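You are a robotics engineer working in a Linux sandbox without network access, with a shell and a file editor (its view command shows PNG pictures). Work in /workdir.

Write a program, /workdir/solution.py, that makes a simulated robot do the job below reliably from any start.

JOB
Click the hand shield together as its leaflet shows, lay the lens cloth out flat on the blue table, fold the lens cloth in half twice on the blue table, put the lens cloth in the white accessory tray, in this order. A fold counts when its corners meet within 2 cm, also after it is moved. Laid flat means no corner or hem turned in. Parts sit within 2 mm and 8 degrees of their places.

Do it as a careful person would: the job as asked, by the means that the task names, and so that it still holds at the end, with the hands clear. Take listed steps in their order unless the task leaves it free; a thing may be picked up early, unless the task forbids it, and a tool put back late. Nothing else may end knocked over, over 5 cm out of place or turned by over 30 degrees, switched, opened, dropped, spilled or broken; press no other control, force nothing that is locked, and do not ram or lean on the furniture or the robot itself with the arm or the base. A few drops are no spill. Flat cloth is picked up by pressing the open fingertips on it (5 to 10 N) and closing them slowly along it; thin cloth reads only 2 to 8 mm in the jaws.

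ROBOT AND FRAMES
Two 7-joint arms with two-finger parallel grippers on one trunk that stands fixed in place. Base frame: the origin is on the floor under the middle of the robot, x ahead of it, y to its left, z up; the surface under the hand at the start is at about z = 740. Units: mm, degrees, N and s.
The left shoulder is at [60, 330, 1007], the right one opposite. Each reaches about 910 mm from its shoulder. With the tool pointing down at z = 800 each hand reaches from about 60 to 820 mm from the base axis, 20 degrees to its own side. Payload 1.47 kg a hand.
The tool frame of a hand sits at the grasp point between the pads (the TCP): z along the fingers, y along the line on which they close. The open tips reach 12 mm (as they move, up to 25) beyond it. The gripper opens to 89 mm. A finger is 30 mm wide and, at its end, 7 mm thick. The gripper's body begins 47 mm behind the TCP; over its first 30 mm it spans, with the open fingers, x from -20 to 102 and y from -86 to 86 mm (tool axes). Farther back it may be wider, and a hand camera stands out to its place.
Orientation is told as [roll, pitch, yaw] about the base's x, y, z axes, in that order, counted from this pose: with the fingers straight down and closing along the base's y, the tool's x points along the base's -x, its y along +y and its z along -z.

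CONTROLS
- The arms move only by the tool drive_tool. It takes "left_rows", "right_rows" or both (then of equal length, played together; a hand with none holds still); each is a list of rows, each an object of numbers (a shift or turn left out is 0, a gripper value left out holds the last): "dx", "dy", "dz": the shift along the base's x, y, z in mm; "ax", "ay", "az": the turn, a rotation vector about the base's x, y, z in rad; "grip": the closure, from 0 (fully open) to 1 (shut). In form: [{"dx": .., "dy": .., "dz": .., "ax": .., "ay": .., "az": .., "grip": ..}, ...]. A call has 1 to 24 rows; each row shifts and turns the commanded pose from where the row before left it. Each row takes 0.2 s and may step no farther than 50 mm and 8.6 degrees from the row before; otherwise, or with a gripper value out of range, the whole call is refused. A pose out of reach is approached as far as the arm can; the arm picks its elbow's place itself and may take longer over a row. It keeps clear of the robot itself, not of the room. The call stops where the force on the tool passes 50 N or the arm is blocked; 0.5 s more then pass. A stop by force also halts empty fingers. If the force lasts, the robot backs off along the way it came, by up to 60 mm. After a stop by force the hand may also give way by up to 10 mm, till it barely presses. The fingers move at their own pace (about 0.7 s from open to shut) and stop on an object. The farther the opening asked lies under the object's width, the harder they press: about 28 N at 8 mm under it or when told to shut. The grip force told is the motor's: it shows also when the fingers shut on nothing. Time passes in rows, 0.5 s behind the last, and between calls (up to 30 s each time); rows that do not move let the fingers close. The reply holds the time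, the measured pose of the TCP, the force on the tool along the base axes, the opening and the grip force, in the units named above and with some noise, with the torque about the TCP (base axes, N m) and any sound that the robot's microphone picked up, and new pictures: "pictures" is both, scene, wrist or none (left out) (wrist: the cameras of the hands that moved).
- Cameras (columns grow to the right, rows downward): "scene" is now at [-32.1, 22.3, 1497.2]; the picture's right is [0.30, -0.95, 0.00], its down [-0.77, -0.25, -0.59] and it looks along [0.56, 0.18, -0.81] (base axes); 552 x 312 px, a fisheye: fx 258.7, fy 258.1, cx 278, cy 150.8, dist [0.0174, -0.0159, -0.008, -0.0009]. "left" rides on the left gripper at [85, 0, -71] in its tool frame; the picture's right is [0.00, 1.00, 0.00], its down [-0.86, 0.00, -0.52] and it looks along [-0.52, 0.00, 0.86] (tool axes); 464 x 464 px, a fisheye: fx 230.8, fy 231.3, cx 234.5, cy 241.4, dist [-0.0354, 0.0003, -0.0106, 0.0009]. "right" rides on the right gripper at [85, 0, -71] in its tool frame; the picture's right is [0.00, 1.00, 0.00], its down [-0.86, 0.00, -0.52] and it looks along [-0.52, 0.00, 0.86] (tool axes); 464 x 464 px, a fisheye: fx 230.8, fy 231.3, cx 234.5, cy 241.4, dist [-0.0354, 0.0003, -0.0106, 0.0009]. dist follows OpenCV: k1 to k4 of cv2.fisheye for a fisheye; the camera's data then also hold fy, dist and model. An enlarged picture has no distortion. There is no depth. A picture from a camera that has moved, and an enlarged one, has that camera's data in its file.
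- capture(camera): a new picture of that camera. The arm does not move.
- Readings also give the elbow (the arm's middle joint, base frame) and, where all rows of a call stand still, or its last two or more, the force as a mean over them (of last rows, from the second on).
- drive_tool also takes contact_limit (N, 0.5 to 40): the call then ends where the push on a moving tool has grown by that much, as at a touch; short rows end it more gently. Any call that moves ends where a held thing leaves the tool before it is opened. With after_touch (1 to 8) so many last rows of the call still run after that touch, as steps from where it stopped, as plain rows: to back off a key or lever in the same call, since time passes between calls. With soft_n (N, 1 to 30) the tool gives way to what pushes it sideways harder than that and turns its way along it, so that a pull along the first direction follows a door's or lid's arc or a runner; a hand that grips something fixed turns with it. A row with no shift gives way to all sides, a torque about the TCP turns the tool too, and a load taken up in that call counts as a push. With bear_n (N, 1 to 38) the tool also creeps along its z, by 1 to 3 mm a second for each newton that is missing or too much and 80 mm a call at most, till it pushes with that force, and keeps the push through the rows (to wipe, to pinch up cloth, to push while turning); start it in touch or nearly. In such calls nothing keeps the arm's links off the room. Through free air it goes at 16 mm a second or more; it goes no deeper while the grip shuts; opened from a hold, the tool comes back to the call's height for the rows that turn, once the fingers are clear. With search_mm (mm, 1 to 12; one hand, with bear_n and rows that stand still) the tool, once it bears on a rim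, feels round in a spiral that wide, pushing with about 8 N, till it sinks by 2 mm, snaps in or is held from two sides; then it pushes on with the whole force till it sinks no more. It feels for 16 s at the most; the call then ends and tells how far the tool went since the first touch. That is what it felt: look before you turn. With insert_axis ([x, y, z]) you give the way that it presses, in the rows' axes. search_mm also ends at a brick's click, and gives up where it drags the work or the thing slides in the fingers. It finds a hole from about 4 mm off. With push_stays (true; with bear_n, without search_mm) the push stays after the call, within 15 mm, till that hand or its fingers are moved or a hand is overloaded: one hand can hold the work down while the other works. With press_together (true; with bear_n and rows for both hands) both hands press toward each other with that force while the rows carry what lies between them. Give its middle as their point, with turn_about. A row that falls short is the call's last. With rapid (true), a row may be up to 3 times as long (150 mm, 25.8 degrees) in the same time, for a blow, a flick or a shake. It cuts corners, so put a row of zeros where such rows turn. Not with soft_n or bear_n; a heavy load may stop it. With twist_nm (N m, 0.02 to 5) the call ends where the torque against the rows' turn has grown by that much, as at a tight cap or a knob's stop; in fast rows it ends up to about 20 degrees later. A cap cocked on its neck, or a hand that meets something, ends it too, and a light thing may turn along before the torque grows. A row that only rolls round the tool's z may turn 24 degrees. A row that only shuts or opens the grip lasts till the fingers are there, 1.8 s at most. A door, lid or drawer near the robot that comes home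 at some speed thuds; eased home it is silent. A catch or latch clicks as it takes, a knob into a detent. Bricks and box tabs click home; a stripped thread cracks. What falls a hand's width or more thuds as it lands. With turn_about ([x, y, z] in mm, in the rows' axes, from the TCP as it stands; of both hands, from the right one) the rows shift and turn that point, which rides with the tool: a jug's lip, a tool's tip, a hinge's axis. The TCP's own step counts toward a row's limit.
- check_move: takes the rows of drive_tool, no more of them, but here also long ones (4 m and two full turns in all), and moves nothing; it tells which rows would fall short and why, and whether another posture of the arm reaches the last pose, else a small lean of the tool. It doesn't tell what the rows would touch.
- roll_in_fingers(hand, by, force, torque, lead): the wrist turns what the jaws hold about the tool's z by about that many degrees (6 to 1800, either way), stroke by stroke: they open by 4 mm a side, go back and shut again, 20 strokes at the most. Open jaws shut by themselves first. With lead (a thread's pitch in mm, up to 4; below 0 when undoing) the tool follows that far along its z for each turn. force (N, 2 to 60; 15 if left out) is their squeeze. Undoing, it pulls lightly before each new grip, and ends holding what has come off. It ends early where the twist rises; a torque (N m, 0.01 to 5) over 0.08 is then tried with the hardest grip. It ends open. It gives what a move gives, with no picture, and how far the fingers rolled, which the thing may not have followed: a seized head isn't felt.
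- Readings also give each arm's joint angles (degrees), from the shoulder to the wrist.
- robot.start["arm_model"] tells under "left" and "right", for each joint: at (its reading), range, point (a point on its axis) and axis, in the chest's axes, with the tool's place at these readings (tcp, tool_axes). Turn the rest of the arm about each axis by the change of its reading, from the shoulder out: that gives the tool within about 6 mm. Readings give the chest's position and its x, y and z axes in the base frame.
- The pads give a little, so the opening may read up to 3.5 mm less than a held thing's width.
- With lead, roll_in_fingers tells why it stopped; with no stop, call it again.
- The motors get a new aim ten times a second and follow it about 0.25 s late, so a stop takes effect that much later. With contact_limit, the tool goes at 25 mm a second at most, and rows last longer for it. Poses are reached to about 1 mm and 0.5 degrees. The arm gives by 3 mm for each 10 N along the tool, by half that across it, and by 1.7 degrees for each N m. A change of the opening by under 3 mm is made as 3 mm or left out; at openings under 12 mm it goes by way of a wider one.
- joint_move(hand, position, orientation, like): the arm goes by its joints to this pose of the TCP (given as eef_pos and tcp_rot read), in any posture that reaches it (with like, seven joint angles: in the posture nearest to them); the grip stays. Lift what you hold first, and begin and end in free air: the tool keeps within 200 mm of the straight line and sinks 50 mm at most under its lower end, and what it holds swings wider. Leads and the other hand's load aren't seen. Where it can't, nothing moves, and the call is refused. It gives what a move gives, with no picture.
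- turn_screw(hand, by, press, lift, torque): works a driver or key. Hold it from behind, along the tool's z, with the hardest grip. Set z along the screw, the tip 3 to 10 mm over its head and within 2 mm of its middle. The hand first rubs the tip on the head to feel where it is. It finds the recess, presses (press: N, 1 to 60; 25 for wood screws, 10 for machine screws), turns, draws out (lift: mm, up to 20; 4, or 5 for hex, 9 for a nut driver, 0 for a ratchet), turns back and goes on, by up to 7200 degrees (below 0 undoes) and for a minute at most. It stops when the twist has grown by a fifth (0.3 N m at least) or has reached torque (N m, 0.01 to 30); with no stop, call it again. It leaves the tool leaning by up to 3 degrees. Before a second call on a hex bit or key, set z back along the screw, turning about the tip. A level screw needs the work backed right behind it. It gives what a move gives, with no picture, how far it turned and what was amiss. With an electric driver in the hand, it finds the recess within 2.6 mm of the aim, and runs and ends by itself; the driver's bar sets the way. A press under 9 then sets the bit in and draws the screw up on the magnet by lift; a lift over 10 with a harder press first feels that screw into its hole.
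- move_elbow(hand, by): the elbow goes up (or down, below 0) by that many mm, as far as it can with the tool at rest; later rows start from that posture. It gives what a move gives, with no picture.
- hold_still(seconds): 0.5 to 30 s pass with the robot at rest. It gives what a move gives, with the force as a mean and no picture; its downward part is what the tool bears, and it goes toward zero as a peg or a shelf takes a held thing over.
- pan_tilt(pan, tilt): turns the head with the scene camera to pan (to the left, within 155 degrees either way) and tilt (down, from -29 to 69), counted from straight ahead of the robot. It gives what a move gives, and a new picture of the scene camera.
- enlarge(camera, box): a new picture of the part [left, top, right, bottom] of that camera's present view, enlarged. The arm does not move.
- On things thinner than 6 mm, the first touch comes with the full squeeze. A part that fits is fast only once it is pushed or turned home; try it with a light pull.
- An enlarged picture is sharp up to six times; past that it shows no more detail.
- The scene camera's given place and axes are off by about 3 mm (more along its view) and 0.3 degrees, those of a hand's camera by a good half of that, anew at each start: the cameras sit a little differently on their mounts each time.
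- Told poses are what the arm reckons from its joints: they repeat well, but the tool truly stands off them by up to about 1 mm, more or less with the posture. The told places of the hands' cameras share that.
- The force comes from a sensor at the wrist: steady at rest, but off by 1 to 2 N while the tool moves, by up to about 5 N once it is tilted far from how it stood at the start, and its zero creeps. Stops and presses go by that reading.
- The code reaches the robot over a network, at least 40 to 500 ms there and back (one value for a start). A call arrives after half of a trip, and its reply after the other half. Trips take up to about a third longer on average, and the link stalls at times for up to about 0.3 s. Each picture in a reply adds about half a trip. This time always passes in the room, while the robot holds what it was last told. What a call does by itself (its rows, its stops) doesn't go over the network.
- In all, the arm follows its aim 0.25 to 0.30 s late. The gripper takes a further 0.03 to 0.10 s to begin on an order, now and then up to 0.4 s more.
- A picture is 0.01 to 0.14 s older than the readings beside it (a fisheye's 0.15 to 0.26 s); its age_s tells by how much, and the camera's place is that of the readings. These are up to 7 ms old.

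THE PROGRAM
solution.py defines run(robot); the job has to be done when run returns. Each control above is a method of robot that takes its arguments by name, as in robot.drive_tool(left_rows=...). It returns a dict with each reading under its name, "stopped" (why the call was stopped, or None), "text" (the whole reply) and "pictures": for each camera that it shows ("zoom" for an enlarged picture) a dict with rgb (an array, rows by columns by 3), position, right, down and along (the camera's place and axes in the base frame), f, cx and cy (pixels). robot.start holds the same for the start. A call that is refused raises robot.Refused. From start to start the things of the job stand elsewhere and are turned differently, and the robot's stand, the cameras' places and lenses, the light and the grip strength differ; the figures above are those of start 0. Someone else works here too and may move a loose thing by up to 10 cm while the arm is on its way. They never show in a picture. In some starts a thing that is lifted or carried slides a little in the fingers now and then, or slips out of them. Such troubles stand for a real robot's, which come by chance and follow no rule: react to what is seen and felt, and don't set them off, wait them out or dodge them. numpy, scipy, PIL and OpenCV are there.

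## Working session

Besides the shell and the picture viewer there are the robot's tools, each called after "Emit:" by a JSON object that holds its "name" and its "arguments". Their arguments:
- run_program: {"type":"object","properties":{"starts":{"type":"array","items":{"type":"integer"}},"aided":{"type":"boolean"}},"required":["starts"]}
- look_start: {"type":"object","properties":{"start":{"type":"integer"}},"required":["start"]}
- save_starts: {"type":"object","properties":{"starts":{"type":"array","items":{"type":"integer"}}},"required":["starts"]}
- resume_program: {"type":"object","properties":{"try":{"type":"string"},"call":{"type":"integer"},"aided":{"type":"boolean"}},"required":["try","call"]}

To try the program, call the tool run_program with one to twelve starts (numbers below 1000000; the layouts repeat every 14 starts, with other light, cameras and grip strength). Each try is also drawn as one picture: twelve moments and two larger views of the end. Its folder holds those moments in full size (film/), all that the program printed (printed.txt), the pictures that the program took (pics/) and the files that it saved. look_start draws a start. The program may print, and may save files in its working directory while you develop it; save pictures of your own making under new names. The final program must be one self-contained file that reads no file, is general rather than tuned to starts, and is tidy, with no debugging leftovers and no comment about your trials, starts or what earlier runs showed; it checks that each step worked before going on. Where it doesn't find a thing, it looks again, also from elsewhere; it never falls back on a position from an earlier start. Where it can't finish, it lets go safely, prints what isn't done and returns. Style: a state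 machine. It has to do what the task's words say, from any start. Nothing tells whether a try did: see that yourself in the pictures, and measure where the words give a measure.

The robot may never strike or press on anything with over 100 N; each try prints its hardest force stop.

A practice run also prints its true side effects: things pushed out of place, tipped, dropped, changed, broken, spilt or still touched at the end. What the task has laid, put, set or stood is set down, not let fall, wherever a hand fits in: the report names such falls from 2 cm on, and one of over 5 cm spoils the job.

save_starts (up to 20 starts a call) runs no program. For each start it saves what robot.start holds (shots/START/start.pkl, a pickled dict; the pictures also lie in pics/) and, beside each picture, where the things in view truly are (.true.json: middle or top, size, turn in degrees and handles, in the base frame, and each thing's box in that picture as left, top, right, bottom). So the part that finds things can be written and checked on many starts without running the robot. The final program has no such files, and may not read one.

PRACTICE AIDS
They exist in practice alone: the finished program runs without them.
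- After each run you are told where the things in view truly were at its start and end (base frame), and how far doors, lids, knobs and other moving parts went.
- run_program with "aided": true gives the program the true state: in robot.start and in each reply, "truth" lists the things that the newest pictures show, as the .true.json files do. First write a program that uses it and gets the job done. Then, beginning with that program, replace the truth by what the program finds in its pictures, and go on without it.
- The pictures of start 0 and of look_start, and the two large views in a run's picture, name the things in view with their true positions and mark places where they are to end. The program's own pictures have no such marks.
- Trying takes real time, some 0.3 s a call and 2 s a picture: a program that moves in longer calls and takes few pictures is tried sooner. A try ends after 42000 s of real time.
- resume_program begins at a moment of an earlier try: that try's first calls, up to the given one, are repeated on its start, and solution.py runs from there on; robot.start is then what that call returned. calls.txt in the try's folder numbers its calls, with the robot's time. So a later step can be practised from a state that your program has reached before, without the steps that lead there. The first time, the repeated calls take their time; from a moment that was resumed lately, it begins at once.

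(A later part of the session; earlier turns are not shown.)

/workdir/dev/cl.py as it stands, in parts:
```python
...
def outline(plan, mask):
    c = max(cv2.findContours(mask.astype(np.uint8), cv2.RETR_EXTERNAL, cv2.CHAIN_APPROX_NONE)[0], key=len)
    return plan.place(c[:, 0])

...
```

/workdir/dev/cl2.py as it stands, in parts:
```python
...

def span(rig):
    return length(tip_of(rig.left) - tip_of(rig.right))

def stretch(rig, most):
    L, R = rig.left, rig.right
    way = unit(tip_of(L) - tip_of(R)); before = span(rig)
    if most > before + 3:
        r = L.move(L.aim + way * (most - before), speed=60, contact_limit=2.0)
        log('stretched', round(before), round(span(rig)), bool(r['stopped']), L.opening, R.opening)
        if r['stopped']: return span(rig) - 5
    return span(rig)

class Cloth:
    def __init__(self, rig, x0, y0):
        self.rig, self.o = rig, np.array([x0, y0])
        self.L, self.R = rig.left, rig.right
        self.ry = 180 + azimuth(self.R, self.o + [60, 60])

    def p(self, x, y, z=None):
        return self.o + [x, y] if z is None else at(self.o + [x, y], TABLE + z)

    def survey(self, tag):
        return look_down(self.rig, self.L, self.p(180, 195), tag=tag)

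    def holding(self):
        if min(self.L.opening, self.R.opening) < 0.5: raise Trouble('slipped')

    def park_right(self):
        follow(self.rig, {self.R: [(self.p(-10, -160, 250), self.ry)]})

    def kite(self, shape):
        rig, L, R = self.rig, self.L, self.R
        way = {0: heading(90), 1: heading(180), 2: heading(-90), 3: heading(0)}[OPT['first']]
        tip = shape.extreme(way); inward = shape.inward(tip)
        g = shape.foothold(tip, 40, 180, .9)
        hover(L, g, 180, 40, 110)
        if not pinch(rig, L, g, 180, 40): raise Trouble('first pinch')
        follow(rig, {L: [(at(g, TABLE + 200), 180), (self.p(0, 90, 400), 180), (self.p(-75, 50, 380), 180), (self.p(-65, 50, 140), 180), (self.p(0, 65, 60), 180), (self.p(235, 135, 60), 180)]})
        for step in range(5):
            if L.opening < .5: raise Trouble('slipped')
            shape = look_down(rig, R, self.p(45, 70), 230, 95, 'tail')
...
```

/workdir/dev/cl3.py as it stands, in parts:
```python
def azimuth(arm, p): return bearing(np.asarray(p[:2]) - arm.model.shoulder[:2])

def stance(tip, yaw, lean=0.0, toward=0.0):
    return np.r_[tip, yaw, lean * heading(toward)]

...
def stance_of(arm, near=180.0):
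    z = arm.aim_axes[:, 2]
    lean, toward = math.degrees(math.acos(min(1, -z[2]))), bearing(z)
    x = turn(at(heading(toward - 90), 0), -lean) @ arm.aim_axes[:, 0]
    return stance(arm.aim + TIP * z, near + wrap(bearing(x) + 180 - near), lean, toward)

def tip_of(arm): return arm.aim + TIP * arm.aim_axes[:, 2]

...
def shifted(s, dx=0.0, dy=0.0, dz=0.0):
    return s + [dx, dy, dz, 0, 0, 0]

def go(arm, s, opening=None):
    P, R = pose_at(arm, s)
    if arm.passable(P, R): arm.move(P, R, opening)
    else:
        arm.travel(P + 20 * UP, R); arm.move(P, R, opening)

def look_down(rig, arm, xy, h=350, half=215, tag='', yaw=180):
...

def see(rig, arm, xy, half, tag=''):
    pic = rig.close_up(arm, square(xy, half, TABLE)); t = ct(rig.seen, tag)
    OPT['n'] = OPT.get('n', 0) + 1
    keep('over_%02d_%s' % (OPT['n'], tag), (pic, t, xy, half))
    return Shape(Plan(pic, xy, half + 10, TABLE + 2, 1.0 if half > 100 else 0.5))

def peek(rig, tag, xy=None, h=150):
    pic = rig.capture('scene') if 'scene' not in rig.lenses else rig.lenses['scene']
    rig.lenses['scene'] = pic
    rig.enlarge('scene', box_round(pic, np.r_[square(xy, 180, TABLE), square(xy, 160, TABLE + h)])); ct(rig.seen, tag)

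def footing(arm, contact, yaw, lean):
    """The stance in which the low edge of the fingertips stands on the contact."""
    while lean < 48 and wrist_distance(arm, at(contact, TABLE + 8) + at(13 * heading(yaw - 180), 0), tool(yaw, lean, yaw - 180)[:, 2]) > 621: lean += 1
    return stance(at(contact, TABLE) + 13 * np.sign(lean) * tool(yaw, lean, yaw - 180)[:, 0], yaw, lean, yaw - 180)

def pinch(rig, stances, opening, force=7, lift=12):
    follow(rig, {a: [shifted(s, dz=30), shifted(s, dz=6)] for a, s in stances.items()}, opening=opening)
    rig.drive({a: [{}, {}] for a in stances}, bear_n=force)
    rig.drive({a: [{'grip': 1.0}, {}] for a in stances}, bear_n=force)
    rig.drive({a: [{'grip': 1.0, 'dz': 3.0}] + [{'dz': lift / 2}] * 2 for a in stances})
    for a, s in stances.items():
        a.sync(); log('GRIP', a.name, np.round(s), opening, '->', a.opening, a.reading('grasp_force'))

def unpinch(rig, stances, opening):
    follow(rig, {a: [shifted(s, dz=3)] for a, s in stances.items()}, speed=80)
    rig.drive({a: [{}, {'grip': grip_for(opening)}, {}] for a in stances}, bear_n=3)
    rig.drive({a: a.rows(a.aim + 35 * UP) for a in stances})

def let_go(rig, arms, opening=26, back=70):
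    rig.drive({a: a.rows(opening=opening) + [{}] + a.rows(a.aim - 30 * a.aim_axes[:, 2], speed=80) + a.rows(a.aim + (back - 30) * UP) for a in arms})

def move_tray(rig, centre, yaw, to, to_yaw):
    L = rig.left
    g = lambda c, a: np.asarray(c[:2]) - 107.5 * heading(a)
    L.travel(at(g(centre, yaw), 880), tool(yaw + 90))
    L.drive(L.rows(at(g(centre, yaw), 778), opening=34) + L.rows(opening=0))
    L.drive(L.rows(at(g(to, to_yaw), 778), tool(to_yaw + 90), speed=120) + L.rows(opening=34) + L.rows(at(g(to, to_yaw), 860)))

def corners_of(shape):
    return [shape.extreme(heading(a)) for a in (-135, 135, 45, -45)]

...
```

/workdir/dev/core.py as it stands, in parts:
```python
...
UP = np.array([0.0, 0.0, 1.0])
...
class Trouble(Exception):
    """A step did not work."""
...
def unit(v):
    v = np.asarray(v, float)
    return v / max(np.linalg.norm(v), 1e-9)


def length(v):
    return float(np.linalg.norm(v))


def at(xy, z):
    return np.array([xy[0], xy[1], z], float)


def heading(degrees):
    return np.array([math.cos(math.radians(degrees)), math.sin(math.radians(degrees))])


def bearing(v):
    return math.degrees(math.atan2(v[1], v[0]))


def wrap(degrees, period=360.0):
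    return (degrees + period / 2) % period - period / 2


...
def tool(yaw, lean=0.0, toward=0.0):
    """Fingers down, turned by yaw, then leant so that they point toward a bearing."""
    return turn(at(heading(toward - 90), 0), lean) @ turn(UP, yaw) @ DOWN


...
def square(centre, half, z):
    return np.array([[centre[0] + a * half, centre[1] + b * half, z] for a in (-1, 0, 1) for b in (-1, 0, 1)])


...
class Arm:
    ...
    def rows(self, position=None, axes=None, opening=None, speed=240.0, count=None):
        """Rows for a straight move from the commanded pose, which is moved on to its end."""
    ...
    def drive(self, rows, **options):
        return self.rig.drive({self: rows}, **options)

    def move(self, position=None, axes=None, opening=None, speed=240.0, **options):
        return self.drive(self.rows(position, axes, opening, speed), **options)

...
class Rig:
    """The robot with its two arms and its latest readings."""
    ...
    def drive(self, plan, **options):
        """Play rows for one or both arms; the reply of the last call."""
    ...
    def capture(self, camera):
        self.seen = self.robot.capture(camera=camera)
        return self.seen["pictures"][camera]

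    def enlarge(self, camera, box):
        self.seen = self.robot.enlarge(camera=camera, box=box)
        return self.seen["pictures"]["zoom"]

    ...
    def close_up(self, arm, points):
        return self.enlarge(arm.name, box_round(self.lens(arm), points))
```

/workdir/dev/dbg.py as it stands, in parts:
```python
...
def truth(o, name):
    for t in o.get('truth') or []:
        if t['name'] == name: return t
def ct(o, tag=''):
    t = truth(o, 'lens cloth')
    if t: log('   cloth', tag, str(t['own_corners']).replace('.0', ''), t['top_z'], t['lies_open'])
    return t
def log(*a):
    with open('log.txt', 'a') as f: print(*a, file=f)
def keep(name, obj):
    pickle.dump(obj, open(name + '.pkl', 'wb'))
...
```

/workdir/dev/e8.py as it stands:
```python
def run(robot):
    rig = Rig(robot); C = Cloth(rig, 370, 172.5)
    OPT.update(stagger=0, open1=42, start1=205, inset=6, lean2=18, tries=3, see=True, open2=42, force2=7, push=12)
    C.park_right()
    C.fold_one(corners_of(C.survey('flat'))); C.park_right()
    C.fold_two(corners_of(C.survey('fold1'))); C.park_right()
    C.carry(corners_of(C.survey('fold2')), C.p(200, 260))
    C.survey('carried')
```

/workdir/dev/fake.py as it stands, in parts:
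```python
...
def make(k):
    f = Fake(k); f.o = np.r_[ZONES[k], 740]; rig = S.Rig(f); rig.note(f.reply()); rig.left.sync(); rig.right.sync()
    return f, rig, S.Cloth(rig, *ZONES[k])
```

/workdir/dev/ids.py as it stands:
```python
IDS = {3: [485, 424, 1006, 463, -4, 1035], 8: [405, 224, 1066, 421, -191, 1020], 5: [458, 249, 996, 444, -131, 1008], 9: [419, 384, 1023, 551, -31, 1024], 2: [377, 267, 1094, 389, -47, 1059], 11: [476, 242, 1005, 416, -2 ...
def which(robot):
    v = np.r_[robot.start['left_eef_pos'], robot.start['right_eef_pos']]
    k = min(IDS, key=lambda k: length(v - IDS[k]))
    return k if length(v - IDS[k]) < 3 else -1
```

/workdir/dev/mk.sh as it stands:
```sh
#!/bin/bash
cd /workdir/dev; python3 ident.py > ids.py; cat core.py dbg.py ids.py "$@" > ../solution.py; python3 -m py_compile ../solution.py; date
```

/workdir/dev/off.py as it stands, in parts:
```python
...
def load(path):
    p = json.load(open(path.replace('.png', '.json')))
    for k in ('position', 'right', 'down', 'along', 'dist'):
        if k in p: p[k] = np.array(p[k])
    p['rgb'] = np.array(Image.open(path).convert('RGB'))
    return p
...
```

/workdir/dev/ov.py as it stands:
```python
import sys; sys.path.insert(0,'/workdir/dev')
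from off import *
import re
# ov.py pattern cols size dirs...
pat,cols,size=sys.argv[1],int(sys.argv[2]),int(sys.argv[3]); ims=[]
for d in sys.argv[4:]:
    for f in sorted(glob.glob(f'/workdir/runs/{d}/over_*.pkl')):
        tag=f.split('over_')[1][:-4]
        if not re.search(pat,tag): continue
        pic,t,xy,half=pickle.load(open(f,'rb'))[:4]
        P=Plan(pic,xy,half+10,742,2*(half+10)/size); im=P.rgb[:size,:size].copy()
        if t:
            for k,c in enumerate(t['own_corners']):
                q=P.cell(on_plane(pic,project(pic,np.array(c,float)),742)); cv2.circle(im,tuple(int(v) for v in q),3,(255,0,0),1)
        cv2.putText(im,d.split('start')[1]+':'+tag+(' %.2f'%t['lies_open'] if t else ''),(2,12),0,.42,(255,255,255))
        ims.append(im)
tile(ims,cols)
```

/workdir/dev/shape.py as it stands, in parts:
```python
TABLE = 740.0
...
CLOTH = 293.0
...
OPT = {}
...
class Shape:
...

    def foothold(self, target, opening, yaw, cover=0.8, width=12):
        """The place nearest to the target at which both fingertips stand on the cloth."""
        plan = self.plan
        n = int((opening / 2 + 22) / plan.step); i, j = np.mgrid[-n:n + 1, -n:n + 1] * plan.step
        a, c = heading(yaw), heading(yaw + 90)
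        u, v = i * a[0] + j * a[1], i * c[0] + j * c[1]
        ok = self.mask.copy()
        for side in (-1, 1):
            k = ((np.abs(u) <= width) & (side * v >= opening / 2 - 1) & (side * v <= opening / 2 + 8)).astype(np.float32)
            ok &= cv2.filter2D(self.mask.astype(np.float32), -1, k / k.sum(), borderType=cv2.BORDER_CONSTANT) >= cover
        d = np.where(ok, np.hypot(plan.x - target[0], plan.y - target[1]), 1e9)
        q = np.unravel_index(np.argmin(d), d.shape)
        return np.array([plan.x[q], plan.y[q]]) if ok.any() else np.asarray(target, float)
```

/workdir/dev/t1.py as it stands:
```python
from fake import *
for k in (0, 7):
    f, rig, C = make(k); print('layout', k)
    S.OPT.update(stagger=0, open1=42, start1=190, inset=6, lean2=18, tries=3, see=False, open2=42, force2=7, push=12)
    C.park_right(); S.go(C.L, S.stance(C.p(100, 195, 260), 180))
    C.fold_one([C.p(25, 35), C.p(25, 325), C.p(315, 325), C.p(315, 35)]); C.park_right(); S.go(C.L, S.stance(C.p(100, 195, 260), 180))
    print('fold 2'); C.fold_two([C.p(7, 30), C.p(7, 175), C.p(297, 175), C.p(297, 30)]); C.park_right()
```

View /workdir/pics/m.png

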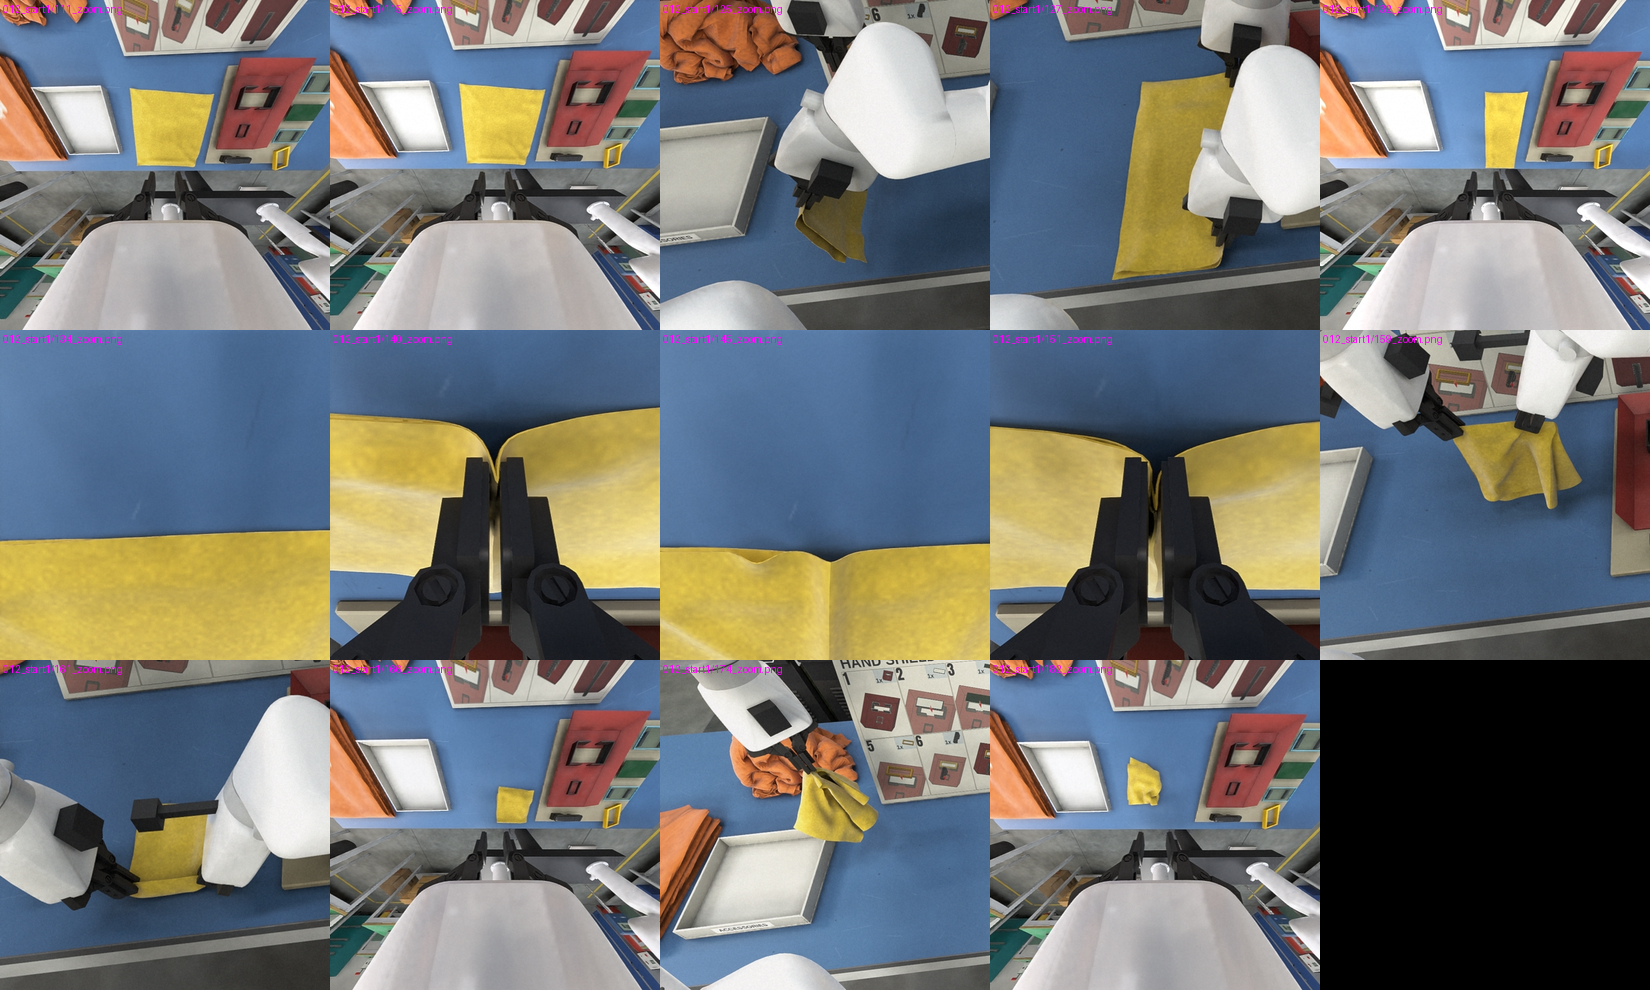

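```bash
cd /workdir/dev; python3 ov.py 'flat|fold1|fold2|carried' 4 420 012_start1; for f in 115 134 125; do python3 -c "
import json;p=json.load(open('/workdir/runs/012_start1/pics/${f}_zoom.json'));print({k:v for k,v in p.items()})"; done; python3 -c "
from PIL import Image; print(Image.open('/workdir/runs/012_start1/pics/115_zoom.png').size)
import pickle
for f in ['012_start1/over_01_flat','011_start1/over_13_flat']:
  p=pickle.load(open('/workdir/runs/'+f+'.pkl','rb'))[0]; print({k:(v if k!='rgb' else v.shape) for k,v in p.items()})"; sed -n 86,96p ../runs/012_start1/calls.txt
```

```text
{'position': [550.3, 368.4, 1089.6], 'right': [0.0006, -1.0, -0.004], 'down': [-0.9026, -0.0023, 0.4305], 'along': [-0.4305, 0.0033, -0.9026], 'f': 108.2, 'cx': 231.8, 'cy': 231.8, 'age_s': 0.231}
{'position': [519.5, 463.1, 908.7], 'right': [1.0, -0.0012, -0.0043], 'down': [0.0025, -0.6526, 0.7577], 'along': [-0.0037, -0.7577, -0.6526], 'f': 511.4, 'cx': 238.4, 'cy': 480.4, 'age_s': 0.241}
{'position': [-31.0, -9.0, 1495.0], 'right': [-0.1273, -0.9919, 0.0], 'down': [-0.8173, 0.1049, -0.5666], 'along': [0.562, -0.0721, -0.824], 'f': 922.4, 'cx': 822.6, 'cy': 298.0, 'age_s': 0.228}
(464, 464)
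{'position': array([ 550.3,  368.4, 1089.6]), 'right': array([ 6.e-04, -1.e+00, -4.e-03]), 'down': array([-0.9026, -0.0023,  0.4305]), 'along': array([-0.4305,  0.0033, -0.9026]), 'f': 108.2, 'cx': 231.8, 'cy': 231.8, 'age_s': 0.231, 'rgb': (464, 464, 3)}
{'position': array([ 558.3,  368.8, 1089.5]), 'right': array([ 0.003 , -1.    , -0.0023]), 'down': array([-0.906 , -0.0036,  0.4233]), 'along': array([-4.233e-01,  8.000e-04, -9.060e-01]), 'f': 108.2, 'cx': 231.8, 'cy': 231.8, 'age_s': 0.225, 'rgb': (464, 464, 3)}
86 151.8 s drive_tool
87 153.8 s drive_tool
88 153.9 s enlarge
89 156.1 s drive_tool
90 156.8 s drive_tool
91 156.9 s capture
92 156.9 s enlarge
93 160.2 s drive_tool
94 161.5 s drive_tool
95 162.5 s drive_tool
96 164.7 s drive_tool
```

View /workdir/pics/m.png

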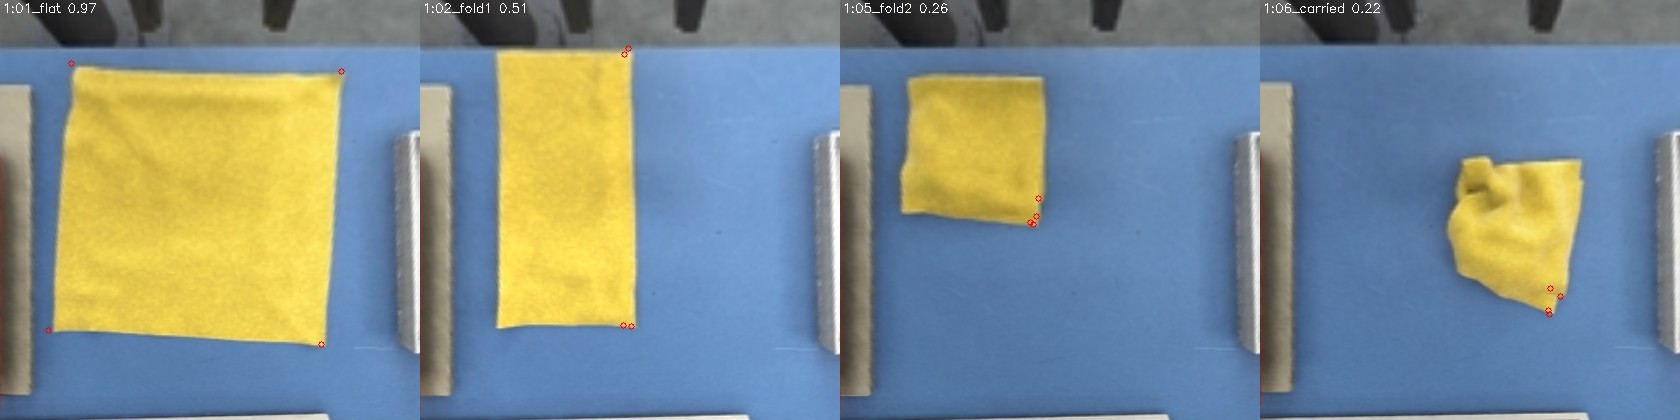

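```bash
cd /workdir/dev
python3 ov.py 'spread' 9 200 011_start{0,1,3,4,5,6,7,8,9,10,11}
```

```text
(no output)
```

View /workdir/pics/m.png

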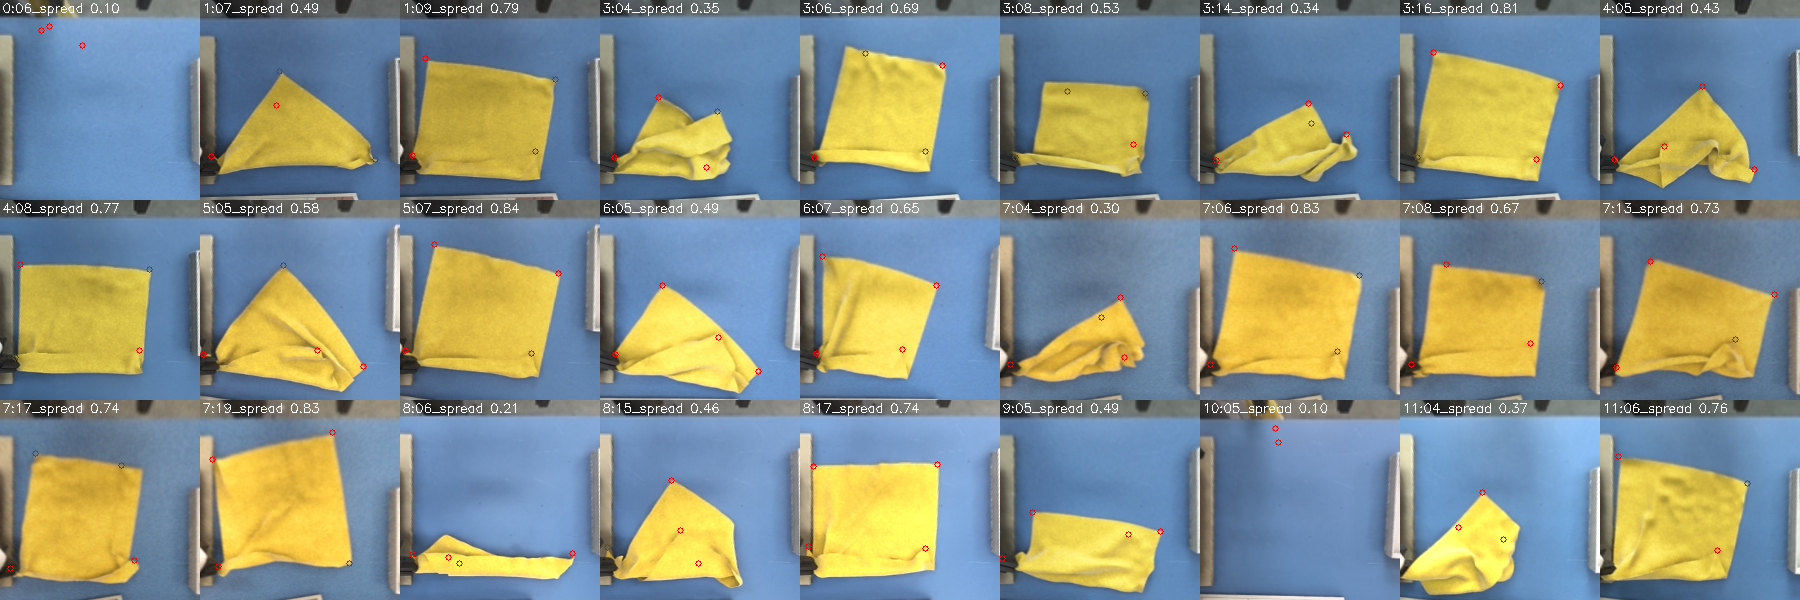

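```bash
cd /workdir/dev; python3 - <<'EOF'
s=open('shape.py').read()
i=s.index('    def foothold')
s=s[:i]+'''    def foothold(self, target, opening, yaw, side=1, cover=0.92, allowed=True):
        """The place nearest to the target at which the low edges of both fingertips stand on the cloth."""
        plan = self.plan
        n = int((opening / 2 + 16) / plan.step); i, j = np.mgrid[-n:n + 1, -n:n + 1] * plan.step
        a, c = heading(yaw - 180) * side, heading(yaw + 90)
        u, v = i * a[0] + j * a[1], i * c[0] + j * c[1]
        ok = self.mask & allowed
        for s in (-1, 1):
            k = ((u >= -2) & (u <= 6) & (s * v >= opening / 2 - 2) & (s * v <= opening / 2 + 7)).astype(np.float32)
            ok &= cv2.filter2D(self.mask.astype(np.float32), -1, k / k.sum(), borderType=cv2.BORDER_CONSTANT) >= cover
        d = np.where(ok, np.hypot(plan.x - target[0], plan.y - target[1]), 1e9)
        q = np.unravel_index(np.argmin(d), d.shape)
        return np.array([plan.x[q], plan.y[q]]) if ok.any() else None

    def corners(self):
        """Near right, near left, far left, far right."""
        slant = wrap(cv2.minAreaRect(self.outline.astype(np.float32))[2], 90)
        return [self.extreme(heading(slant + a)) for a in (-135, 135, 45, -45)]

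    def bow(self, a, b):
        """How far the outline strays from the line between two of its points."""
        i, j = sorted(np.argmin(np.linalg.norm(self.outline - p, axis=1)) for p in (a, b))
        part = min(self.outline[i:j + 1], np.r_[self.outline[j:], self.outline[:i + 1]], key=len)
        way = unit(b - a)
        return float(np.abs((part - a) @ [way[1], -way[0]]).max())
'''
open('shape.py','w').write(s)

s=open('cl3.py').read()
s=s.replace('''def see(rig, arm, xy, half, tag=''):
    pic = rig.close_up(arm, square(xy, half, TABLE)); t = ct(rig.seen, tag)''','''def see(rig, arm, xy, half, tag=''):
    arm.drive([{}])
    pic = rig.close_up(arm, square(xy, half, TABLE)) if half < 80 else rig.capture(arm.name); t = ct(rig.seen, tag)''')
s=s.replace("13 * np.sign(lean) * tool","14 * np.sign(lean) * tool")
s=s.replace("[shifted(s, dz=30), shifted(s, dz=6)] for a, s","[backed(s, 6) + [0, 0, 24, 0, 0, 0], backed(s, 6)] for a, s")
s=s.replace('''def go(arm''','''def backed(s, by):
    return shifted(s, *(-by * tool(0, length(s[4:]), bearing(s[4:]))[:, 2]))

def go(arm''')
s=s[:s.index('def corners_of')]
s+='''def span(rig):
    return length(tip_of(rig.left) - tip_of(rig.right))

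class Cloth:
    def __init__(self, rig, x0, y0):
        self.rig, self.o = rig, np.array([x0, y0])
        self.L, self.R = rig.left, rig.right
        self.az = azimuth(self.R, self.o + [60, 60])

    def p(self, x, y, z=None):
        return self.o + [x, y] if z is None else at(self.o + [x, y], TABLE + z)

    def survey(self, tag):
        return look_down(self.rig, self.L, self.p(170, 195), tag=tag)

    def holding(self):
        if min(self.L.opening, self.R.opening) < 0.5: raise Trouble('slipped')

    def follow(self, paths, speed=220.0, opening=None):
        r = follow(self.rig, paths, speed, opening)
        if r['stopped']: raise Trouble(r['stopped'])

    def park_right(self):
        s = stance_of(self.R, 220)
        if s[1] < self.o[1] - 200 and s[2] > TABLE + 200: return
        self.follow({self.R: [shifted(s, dy=-25, dz=max(0, TABLE + 115 - s[2])), stance(self.p(10, -150, 150), s[3], 15, 90), stance(self.p(10, -230, 250), 225)]})

    def take(self, stances, opening):
        self.follow({a: [shifted(s, dz=110)] for a, s in stances.items()})
        for attempt in range(3):
            pinch(self.rig, stances, opening + 6 * attempt)
            stances = {a: s for a, s in stances.items() if a.opening < 1.2}
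            if not stances: return
        raise Trouble('pinch')

    def clear_of_board(self, plan, yaw, opening):
        return (plan.y > self.o[1] + 12 + (opening / 2 + 8) * abs(heading(yaw + 90)[1])) & (plan.x > self.o[0] + 4 + (opening / 2 + 8) * abs(heading(yaw + 90)[0]))

    def take_corners(self, goals, tag, opening=40):
        """goals: arm -> (tip, inward, yaw, lean)"""
        rig = self.rig
        for attempt in range(3):
            self.follow({a: [shifted(footing(a, tip + 25 * inward, yaw, lean), dz=95)] for a, (tip, inward, yaw, lean) in goals.items()}, opening=opening)
            stances = {}
            for a, (tip, inward, yaw, lean) in goals.items():
                shape = see(rig, a, tip + 15 * inward, 60, tag + a.name[0])
                tip = shape.extreme(-inward, tip, 40); inward = shape.inward(tip)
                g = shape.foothold(tip, opening, yaw, np.sign(lean), allowed=self.clear_of_board(shape.plan, yaw, opening))
                if g is None: raise Trouble('no foothold')
                log('corner', a.name, np.round(tip), 'angle', round(shape.angle(tip, 35)), 'inset', np.round(g - tip))
                stances[a] = footing(a, g, yaw, lean); goals[a] = tip, inward, yaw, lean
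            pinch(rig, stances, opening)
            goals = {a: g for a, g in goals.items() if a.opening < 1.2}
            if not goals: return
            opening += 5
        raise Trouble('pinch')

    def kite(self, shape, way):
        rig, L, R = self.rig, self.L, self.R
        tip = shape.extreme(heading(way))
        for regrip in range(2):
            g = shape.foothold(tip, 42, 180, allowed=self.clear_of_board(shape.plan, 180, 42))
            if g is None: raise Trouble('no foothold')
            self.take({L: footing(L, g, 180, 8)}, 42)
            side = 135 if OPT['along'] == 0 else 95
            self.follow({L: [stance(q, 180) for q in (at(g, TABLE + 200), self.p(0, 90, 400), self.p(-75, 60, 380), self.p(-65, 60, 140), self.p(0, 65, 60), self.p(235, side, 60))]})
            self.follow({R: [stance(self.p(-10, -100, 150), 180 + self.az, 35, self.az), stance(self.p(0, 15, 115), 180 + self.az, 35, self.az)]})
            for step in range(6):
                if L.opening < .5: raise Trouble('slipped')
                shape = see(rig, R, self.p(80, 95), 120, 'tail')
                tip = shape.outline[np.argmax(np.linalg.norm(shape.outline - tip_of(L)[:2], axis=1))]
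                if shape.outline[:, 0].min() > self.o[0] + 14: break
                self.follow({L: [shifted(stance_of(L), 25, 38 if OPT['along'] == 0 else 14, 42)]}, speed=120)
            log('tail', tip, round(length(tip - tip_of(L)[:2])))
            if length(at(tip, TABLE) - tip_of(L)) > 215: break
            let_go(rig, [L], 45); self.park_right(); shape = self.survey('short'); tip = shape.extreme(heading(-170))
        else: raise Trouble('short kite')
        self.take_corners({R: (tip, shape.inward(tip), 180 + self.az if OPT['along'] == 0 else 270, 25)}, 'A')

    def pair(self, x, y, z, d, lean=35, left_lean=0):
        return stance(self.p(x, y, z), 180 + self.az, lean, self.az), stance(self.p(x, y + d, z), self.left_yaw, left_lean, -90)

    def both(self, pairs, speed=220.0):
        self.follow({self.R: [p[0] for p in pairs], self.L: [p[1] for p in pairs]}, speed)

    def spread(self, taut):
        rig, L, R = self.rig, self.L, self.R
        d = np.clip(span(rig) - 5, 175, 260)
        self.left_yaw = 180
        self.both([(shifted(stance_of(R, 240), dz=50), shifted(stance_of(L), dz=50)), self.pair(20, 55, 290, d, 42), self.pair(-48, 55, 280, d, 45)])
        self.holding()
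        if taut and d < 250:
            r = L.move(L.aim + [0, 255 - d, 0], speed=60, contact_limit=2.0)
            log('stretched', round(d), round(span(rig)), bool(r['stopped'])); d = span(rig) - (8 if r['stopped'] else 0)
        self.both([self.pair(-48, 50, 100, d, 42), self.pair(0, 45, 58, d, 30), self.pair(290, 40, 50, d, 25)], 170)
        self.holding()

    def second_corner(self, shape):
        L, R = self.L, self.R
        tip = shape.extreme(heading(-165)); inward = shape.inward(tip)
        log('D', tip, round(length(tip - tip_of(R)[:2])))
        if length(tip - tip_of(R)[:2]) < 195: raise Trouble('corner too near')
        self.take_corners({L: (tip, inward, 180 + np.clip(wrap(bearing(inward)), -60, 45), OPT['dlean'])}, 'D')

    def near_hem(self, shape):
        b, c = shape.extreme(heading(-135)), shape.extreme(heading(135))
        log('hem', b, c, round(length(c - b)), 'bow', round(shape.bow(b, c)), 'angles', round(shape.angle(b, 30)), round(shape.angle(c, 30)), 'area', round(shape.area / CLOTH ** 2, 2))
        if shape.area < 0.55 * CLOTH ** 2 or shape.bow(b, c) > 30 or abs(wrap(bearing(c - b) - 90)) > 30: return None
        return b, c, 272 < length(c - b) < 315 and max(shape.angle(b, 30), shape.angle(c, 30)) < 115

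    def drag(self, xy, by, opening=0, force=3):
        L = self.L
        self.follow({L: [stance(at(xy, TABLE + 45), 180), stance(at(xy, TABLE + 6 - (12 if opening else 0)), 180)]} if L.opening < opening + 5 and L.opening > opening - 5 else
                    {L: [stance(at(xy, TABLE + 70), 180), stance(at(xy, TABLE + 45), 180), stance(at(xy, TABLE + 6 - (12 if opening else 0)), 180)]}, opening=opening)
        L.drive([{}, {}] + L.rows(L.aim + at(by, 0), speed=90), bear_n=force)
        L.move(L.aim + 40 * UP)

    def lay_back(self, shape, b, c):
        rig, L, R = self.rig, self.L, self.R
        self.left_yaw = 135
        self.take_corners({R: (b, shape.inward(b), 180 + self.az, 20), L: (c, shape.inward(c), 135, OPT['dlean'])}, 'lay')
        d = span(rig) + 2
        self.both([(shifted(stance_of(R, 240), dz=30), shifted(stance_of(L), dz=30)), self.pair(150, 62, 220, d, 25), self.pair(235, 62, 300, d, 25), self.pair(265, 62, 285, d, 25)])
        self.holding()
        self.both([self.pair(245, 62, 255, d, 25), self.pair(60, 62, 60, d, 30), self.pair(0, 62, 28, d, 33), self.pair(-48, 62, 14, d, 38)], 150)
        peek(rig, 'laid0', self.p(100, 180), 60)
        rig.drive({h: h.rows(opening=45) + [{}] + h.rows(h.aim + [-8, 0, 90]) for h in (L, R)})
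        self.park_right()

    def slide_on(self, shape):
        c = shape.corners(); left, right = c[2], c[3]
        goal_r, goal_l = self.p(312, max(32, min(right[1] - self.o[1], 45))), None
        goal_l = goal_r + [0, min(length(left - right), 292)]
        dl, dr = goal_l - left, goal_r - right
        log('slide', dl, dr)
        if OPT['slide'] == 0:
            self.drag((left + right) / 2 - [25, 0], (dl + dr) / 2 - [8, 0], 88)
            shape = self.survey('slid'); c = shape.corners()
            for k, goal, inset in ((3, goal_r, [-22, 20]), (2, goal_l, [-22, -20])):
                if length(goal - c[k]) > 8: self.drag(c[k] + inset, goal - c[k])
        else:
            self.drag(left + [-22, -20], 0.4 * dl)
            self.drag(right + [-22, 20], 0.75 * dr)
            shape = self.survey('slid'); c = shape.corners()
            self.drag(c[2] + [-22, -20], goal_l - c[2])
            self.drag(c[3] + [-22, 20], goal_r - c[3])

    def measure(self, shape, tag):
        c = shape.corners()
        sides = [length(c[i] - c[i - 1]) for i in range(4)]; bows = [shape.bow(c[i], c[i - 1]) for i in range(4)]; angles = [shape.angle(p, 30) for p in c]
        log(tag, 'area', round(shape.area / CLOTH ** 2, 3), 'corners', np.round(c).astype(int).tolist(), 'sides', np.round(sides), 'bows', np.round(bows), 'angles', np.round(angles))
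        return c, sides, bows, angles

    def flat(self, shape):
        c, sides, bows, angles = self.measure(shape, 'flat?')
        return shape.area > 0.92 * CLOTH ** 2 and min(sides) > 272 and max(bows) < 16 and max(angles) < 112

    def fold_one(self, c):
        rig, L, R = self.rig, self.L, self.R
        a, b = (c[0] + c[3]) / 2, (c[1] + c[2]) / 2
        w = unit(b - a); yaw = bearing(w) + 180
        self.take({R: footing(R, a + 6 * w, yaw, 15), L: footing(L, b - 6 * w, yaw, -12)}, OPT['open1'])
        sr, sl = stance_of(R, 270), stance_of(L, 270)
        half = length(sl[:2] - sr[:2]) / 2 + 1
        start = 188 if self.o[1] > 250 else 205
        middle, goal = (sl[:2] + sr[:2]) / 2, self.p(34 + half, start)
        def both(centre, way, z, lean, right):
            return stance(at(centre - half * heading(way), TABLE + z), way + 180, right, 90), stance(at(centre + half * heading(way), TABLE + z), way + 180, lean, 90)
        way = bearing(w)
        self.both([(shifted(sr, dz=150), shifted(sl, dz=150))] + [both(middle + s * (goal - middle), way * (1 - s), 165, 10 * s, 25 + 17 * s) for s in (.2, .4, .6, .8, 1)], 150)
        self.holding()
        self.both([both(goal, 0, 140, 10, 42), both(goal - [0, 25], 0, 118, 12, 40), both(goal - [0, 138], 0, 13, 22, 26)], 100)
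        let_go(rig, (L, R))

    def fold_two(self, c):
        rig, L, R = self.rig, self.L, self.R
        a, b = (c[0] + c[3]) / 2, (c[1] + c[2]) / 2
        w = unit(b - a); yaw = bearing(w) + 180
        self.follow({L: [shifted(footing(L, b - 5 * w, yaw, -OPT['lean2']), dz=100)]})
        shape = see(rig, L, b, 45, 'E')
        o = shape.outline - b; o = o[(np.abs(o @ [w[1], -w[0]]) < 30) & (o @ w > -25)]
        log('E hem', np.round(np.percentile(o @ w, [5, 50, 95]), 1)); b = b + w * np.median(o @ w)
        edge = footing(L, b - OPT['inset'] * w, yaw, -OPT['lean2'])
        for attempt in range(3):
            pinch(rig, {L: edge}, OPT['open2'])
            keep('lift%d' % OPT['n'], (rig.enlarge('left', [150, 190, 320, 360]), b, w)); ct(rig.seen, 'E lifted'); OPT['n'] += 1
            if L.opening > 2.6: break
            if L.opening > 1.2: unpinch(rig, {L: shifted(edge, *(-10 * w))}, OPT['open2'] + 6)
        else: raise Trouble('one layer only')
        self.take({R: footing(R, a + 6 * w, yaw, 33)}, OPT['open2'])
        sr, sl = stance_of(R, 270), stance_of(L, 270)
        side = np.array([w[1], -w[0]])
        def both(along, z):
            return [np.r_[at(s[:2] + along * side, TABLE + z), s[3:]] for s in (sr, sl)]
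        self.both([both(0, 165), both(50, 160)], 130)
        self.holding(); peek(rig, 'hang2', a + 70 * w)
        self.both([both(50, 140), both(25, 118), both(-90, 16)], 100)
        rig.drive({h: h.rows(opening=26) + [{}] + h.rows(h.aim - at(40 * side, 0), speed=80) + h.rows(h.aim + 70 * UP) for h in (L, R)})

    def carry(self, c, goal, slant):
        rig, L = self.rig, self.L
        if OPT['carry'] < 2:
            w = unit(c[2] - c[0]); contact, lean, opening, hang, half = c[0] + 34 * w, (-12, -28)[OPT['carry']], 40, 188, 102 - 20
            way = heading(slant + 45)
        else:
            m = (c[0] + c[1]) / 2; w = unit((c[2] + c[3]) / 2 - m); contact, lean, opening, hang, half = m + 6 * w, 15, 40, 150, 72 - 20
            way = heading(slant)
        self.take({L: footing(L, contact, bearing(w) + 180, lean)}, opening)
        floor = TABLE + 4; yaw = bearing(way) + 180; s = stance_of(L, 200); start = goal + (hang + 12 - half) * way * (1 if OPT['carry'] < 2 else 0.72)
        self.follow({L: [stance(at(contact + 60 * w, TABLE + hang + 50), s[3], -25, s[3] - 180), stance(at(start, TABLE + hang + 55), yaw, -25, yaw - 180)]}, speed=130)
        peek(rig, 'carried', goal, 220)
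        self.follow({L: [stance(at(start, floor + hang), yaw, -25, yaw - 180), stance(at(goal - half * way, floor + 16), yaw, min(lean, -8) if lean < 0 else lean, yaw - 180)]}, speed=100)
        unpinch(rig, {L: shifted(footing(L, goal - (half + 14 * np.sign(lean)) * way, yaw, lean), dz=5)}, opening + 6)
        L.move(L.aim + 60 * UP)
'''
open('cl3.py','w').write(s)
EOF
cat > e9.py <<'EOF'
def flatten(C):
    rig, L, R = C.rig, C.L, C.R
    C.park_right(); shape = C.survey('heap'); kites = 0; dragged = False
    for attempt in range(9):
        if rig.last['t'] > OPT['until']: return None
        try:
            hem = C.near_hem(shape)
            if hem and hem[2]:
                C.lay_back(shape, *hem[:2]); C.slide_on(C.survey('hung'))
                shape = C.survey('flat'); dragged = False
                if C.flat(shape): return shape
                continue
            if hem and not dragged and 190 < length(hem[1] - hem[0]) < 285:
                way = unit(hem[1] - hem[0]); dragged = True
                C.drag(hem[1] + 30 * shape.inward(hem[1]), way * min(C.o[1] + 385 - hem[1][1], 2 * (292 - length(hem[1] - hem[0])) + 25))
                shape = C.survey('dragged'); continue
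            dragged = False; kites += 1
            C.kite(shape, (180, -90)[kites % 2]); C.spread(False)
            let_go(rig, [L], 45); C.second_corner(C.survey('spread1')); C.spread(True)
        except Trouble as e:
            log('TROUBLE', e)
        let_go(rig, [L, R], 45); C.park_right(); shape = C.survey('spread2')

def run(robot):
    rig = Rig(robot); k = which(robot); L, R = rig.left, rig.right
    OPT.update(along=k % 2, slide=k // 2 % 2, dlean=(12, -12)[k // 4 % 2], carry=k % 3, open1=44, open2=44, inset=(5, 8)[k // 3 % 2], lean2=18, until=330)
    log(OPT)
    rig.capture('scene'); T = rig.seen
    B = truth(T, 'short kitting board')['centre']; x0, y0 = B[0] - 200, B[1] + 192.5
    t = truth(T, 'white accessory tray') or truth(robot.start, 'white accessory tray'); home = np.array((t.get('top') or t['centre'])[:2]); slant = wrap(t['yaw'], 90)
    C = Cloth(rig, x0, y0); C.park_right()
    move_tray(rig, home, slant, [home[0], y0 + 512], 0)
    shape = flatten(C)
    if not shape: return
    C.fold_one(shape.corners()); C.park_right()
    C.fold_two(C.measure(C.survey('fold1'), 'fold1?')[0]); C.park_right()
    c = C.measure(C.survey('fold2'), 'fold2?')[0]
    t = truth(rig.seen, 'white accessory tray')
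    move_tray(rig, np.array((t.get('top') or t['centre'])[:2]), wrap(t['yaw'], 90), home, slant)
    C.carry(c, home, slant)
    look_down(rig, L, home, 260, 130, 'tray')
EOF
./mk.sh shape.py cl3.py e9.py
cat > t1.py <<'EOF'
from fake import *
class Sh:
    def __init__(s, C, tip): s.C, s.tip = C, tip; s.plan = type('P', (), dict(x=np.zeros(1), y=np.zeros(1))); s.outline = np.array([tip, tip + 50.])
    def extreme(s, way, near=None, r=0): return s.tip if near is None else near
    def inward(s, tip): return unit(s.C.p(170, 170) - tip)
    def foothold(s, tip, *a, **k): return tip + 28 * s.inward(tip)
    def angle(s, *a): return 90
for k in map(int, sys.argv[1:]):
    f, rig, C = make(k); print('layout', k)
    S.OPT.update(along=1, slide=0, dlean=-12, carry=1, open1=44, open2=44, inset=5, lean2=18, n=0)
    S.see = lambda rig, arm, xy, half, tag='': Sh(C, C.p(25, 70))
    C.park_right(); C.survey('')
    print('kite'); C.kite(Sh(C, C.p(100, 100)), 180); print('spread'); C.spread(False); S.let_go(rig, [C.L], 45); C.survey('')
    print('D'); C.second_corner(Sh(C, C.p(110, 170))); C.spread(False); S.let_go(rig, [C.L, C.R], 45); C.park_right(); C.survey('')
    print('lay'); C.lay_back(Sh(C, C.p(0, 0)), C.p(50, 40), C.p(60, 330)); C.survey('')
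    print('drag'); C.drag(C.p(190, 55), [100, 0]); C.drag(C.p(190, 180), [100, 0], 88)
    print('carry'); C.carry([C.p(40, 35), C.p(40, 180), C.p(185, 180), C.p(185, 35)], C.p(200, 410), 15)
EOF
python3 t1.py 0
```

```text
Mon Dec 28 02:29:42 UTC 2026
layout 0
  t5 l [104 195 246] lean 5 margin 24 J[-12  -1  63 -26] gap (310, 5, 5)
kite
  t7 l [134 120 112] lean 7 margin 35 J[ -7   2  36 -18] gap (316, 3, 5)
  t8 l [133 120   8] lean 7 margin 32 J[ -6  10  16 -25] gap (312, 3, 5)
  t11 l [133 120  17] lean 7 margin 31 J[ -7   9  17 -24] gap (312, 3, 5)
  t17 l [78 75 60] lean 0 margin 10 J[-6 -1 35 -9] gap (290, 3, 5)
  t18 l [235  95  60] lean 0 margin 35 J[ -5   2  42 -11] gap (278, 3, 5)
  t23 r [  0  15 115] lean 34 margin 39 J[  3 -15  10  15] gap (103, 2, 5)
  t24 r [ 46  96 102] lean 29 margin 36 J[ 25 -12  38 -22] gap (41, 2, 4)
  t26 r [48 95 12] lean 30 margin 37 J[ 25 -13  28 -24] gap (59, 2, 4)
  t29 r [48 95 22] lean 30 margin 37 J[ 25 -13  29 -24] gap (77, 3, 4)
spread
  t32 l [-48 241 280] lean 0 margin 47 J[-20 -11  80 -35] r [-48  55 280] lean 44 margin 38 J[  6 -24  18  26] gap (31, 5, 5)
  t37 l [290 226  50] lean 0 margin 24 J[-17  12  50 -29] r [290  40  50] lean 60 margin 27 J[ 15 -26  -8  -1] gap (42, 0, 5)
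  t38 l [290 226 120] lean 0 margin 71 J[-19  10  59 -28] gap (107, 5, 5)
  t40 l [104 195 246] lean 5 margin 52 J[-22  -5  63 -23] gap (113, 5, 5)
D
  t42 l [121 170  98] lean 11 margin 51 J[-21  -2  58 -20] gap (97, 5, 5)
  t43 l [126 170   9] lean 11 margin 53 J[-19   2  45 -22] gap (71, 5, 5)
  t46 l [126 170  18] lean 11 margin 53 J[-19   2  46 -22] gap (70, 5, 5)
  t49 l [-48 262 280] lean 0 margin 50 J[-29 -16  80 -34] r [-48  55 280] lean 44 margin 31 J[ 10 -27  18  28] gap (70, 0, 5)
  t54 l [290 247  50] lean 0 margin 27 J[-28  21  53 -36] r [290  40  50] lean 60 margin 26 J[ 15 -29  -7   1] gap (42, 0, 5)
  t55 l [290 247 120] lean 0 margin 68 J[-30  18  61 -34] r [276  18 105] lean 60 margin 26 J[  8 -29 -13   7] gap (128, 5, 5)
  t59 r [  10 -230  250] lean 0 margin 54 J[49 -5 72 16] gap (130, 1, 4)
  t60 l [104 195 246] lean 5 margin 52 J[-34 -10  64 -18] gap (140, 1, 4)
lay
  t63 l [ 64 319  98] lean 11 margin 50 J[-50  -7  46 -79] r [ 72  70 100] lean 22 margin 32 J[ 37 -40  49  15] gap (96, 5, 5)
  t64 l [ 67 316   9] lean 11 margin 49 J[-42   6  32 -86] r [73 70 11] lean 23 margin 34 J[ 34 -44  39  18] gap (89, 3, 5)
  t67 l [ 67 316  18] lean 11 margin 49 J[-43   5  34 -85] r [73 70 20] lean 23 margin 34 J[ 34 -44  40  18] gap (89, 3, 5)
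  t70 l [265 310 285] lean 0 margin 43 J[-42  21  89 -86] r [265  62 285] lean 59 margin 31 J[ 37 -47  16   9] gap (91, 3, 5)
  t75 l [-48 310  14] lean 0 margin 31 J[ -55   10   27 -107] r [-48  62  14] lean 37 margin 30 J[ 11 -68   9  64] gap (75, 0, 4)
  t76 l [-56 310 104] lean 0 margin 31 J[-57 -23  48 -82] r [-56  62 104] lean 37 margin 65 J[ 22 -59  17  53] gap (59, 0, 5)
  t79 r [  10 -230  250] lean 0 margin 66 J[58 -7 72 18] gap (52, 0, 5)
  joint_move left [ 421.  518. 1011.]
drag
  t84 l [190  55   6] lean 0 margin 47 J[12 -7 31  0] gap (123, 3, 5)
  t87 l [290  55  40] lean 0 margin 72 J[12 -8 44  0] gap (154, 1, 4)
  t89 l [190 180  -6] lean 0 margin 55 J[  8  -6  31 -16] gap (166, 1, 4)
  t93 l [290 180  40] lean 0 margin 79 J[  9  -6  47 -13] gap (188, 1, 4)
carry
  t95 l [ 55  50 117] lean 28 margin 49 J[ 9 13 73 20] gap (185, 1, 4)
  t96 l [57 52 12] lean 28 margin 45 J[ 9 12 56 18] gap (186, 1, 4)
  t99 l [57 52 21] lean 28 margin 45 J[ 9 12 58 18] gap (185, 1, 4)
  t105 l [241 464 242] lean 9 margin 34 J[-1  8 78 11] gap (189, 1, 4)
  t106 l [259 512 243] lean 16 margin 34 J[-2  9 67 10] gap (216, 0, 5)
  t111 l [159 339  20] lean 28 margin 34 J[ 0  8 83 14] gap (215, 0, 5)
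  t112 l [160 340  15] lean 28 margin 50 J[ 0  8 83 14] gap (215, 0, 5)
  t114 l [160 340  41] lean 28 margin 50 J[ 0  8 86 14] gap (215, 0, 5)
  t115 l [160 340 101] lean 28 margin 46 J[ 0  8 93 15] gap (214, 0, 5)
```

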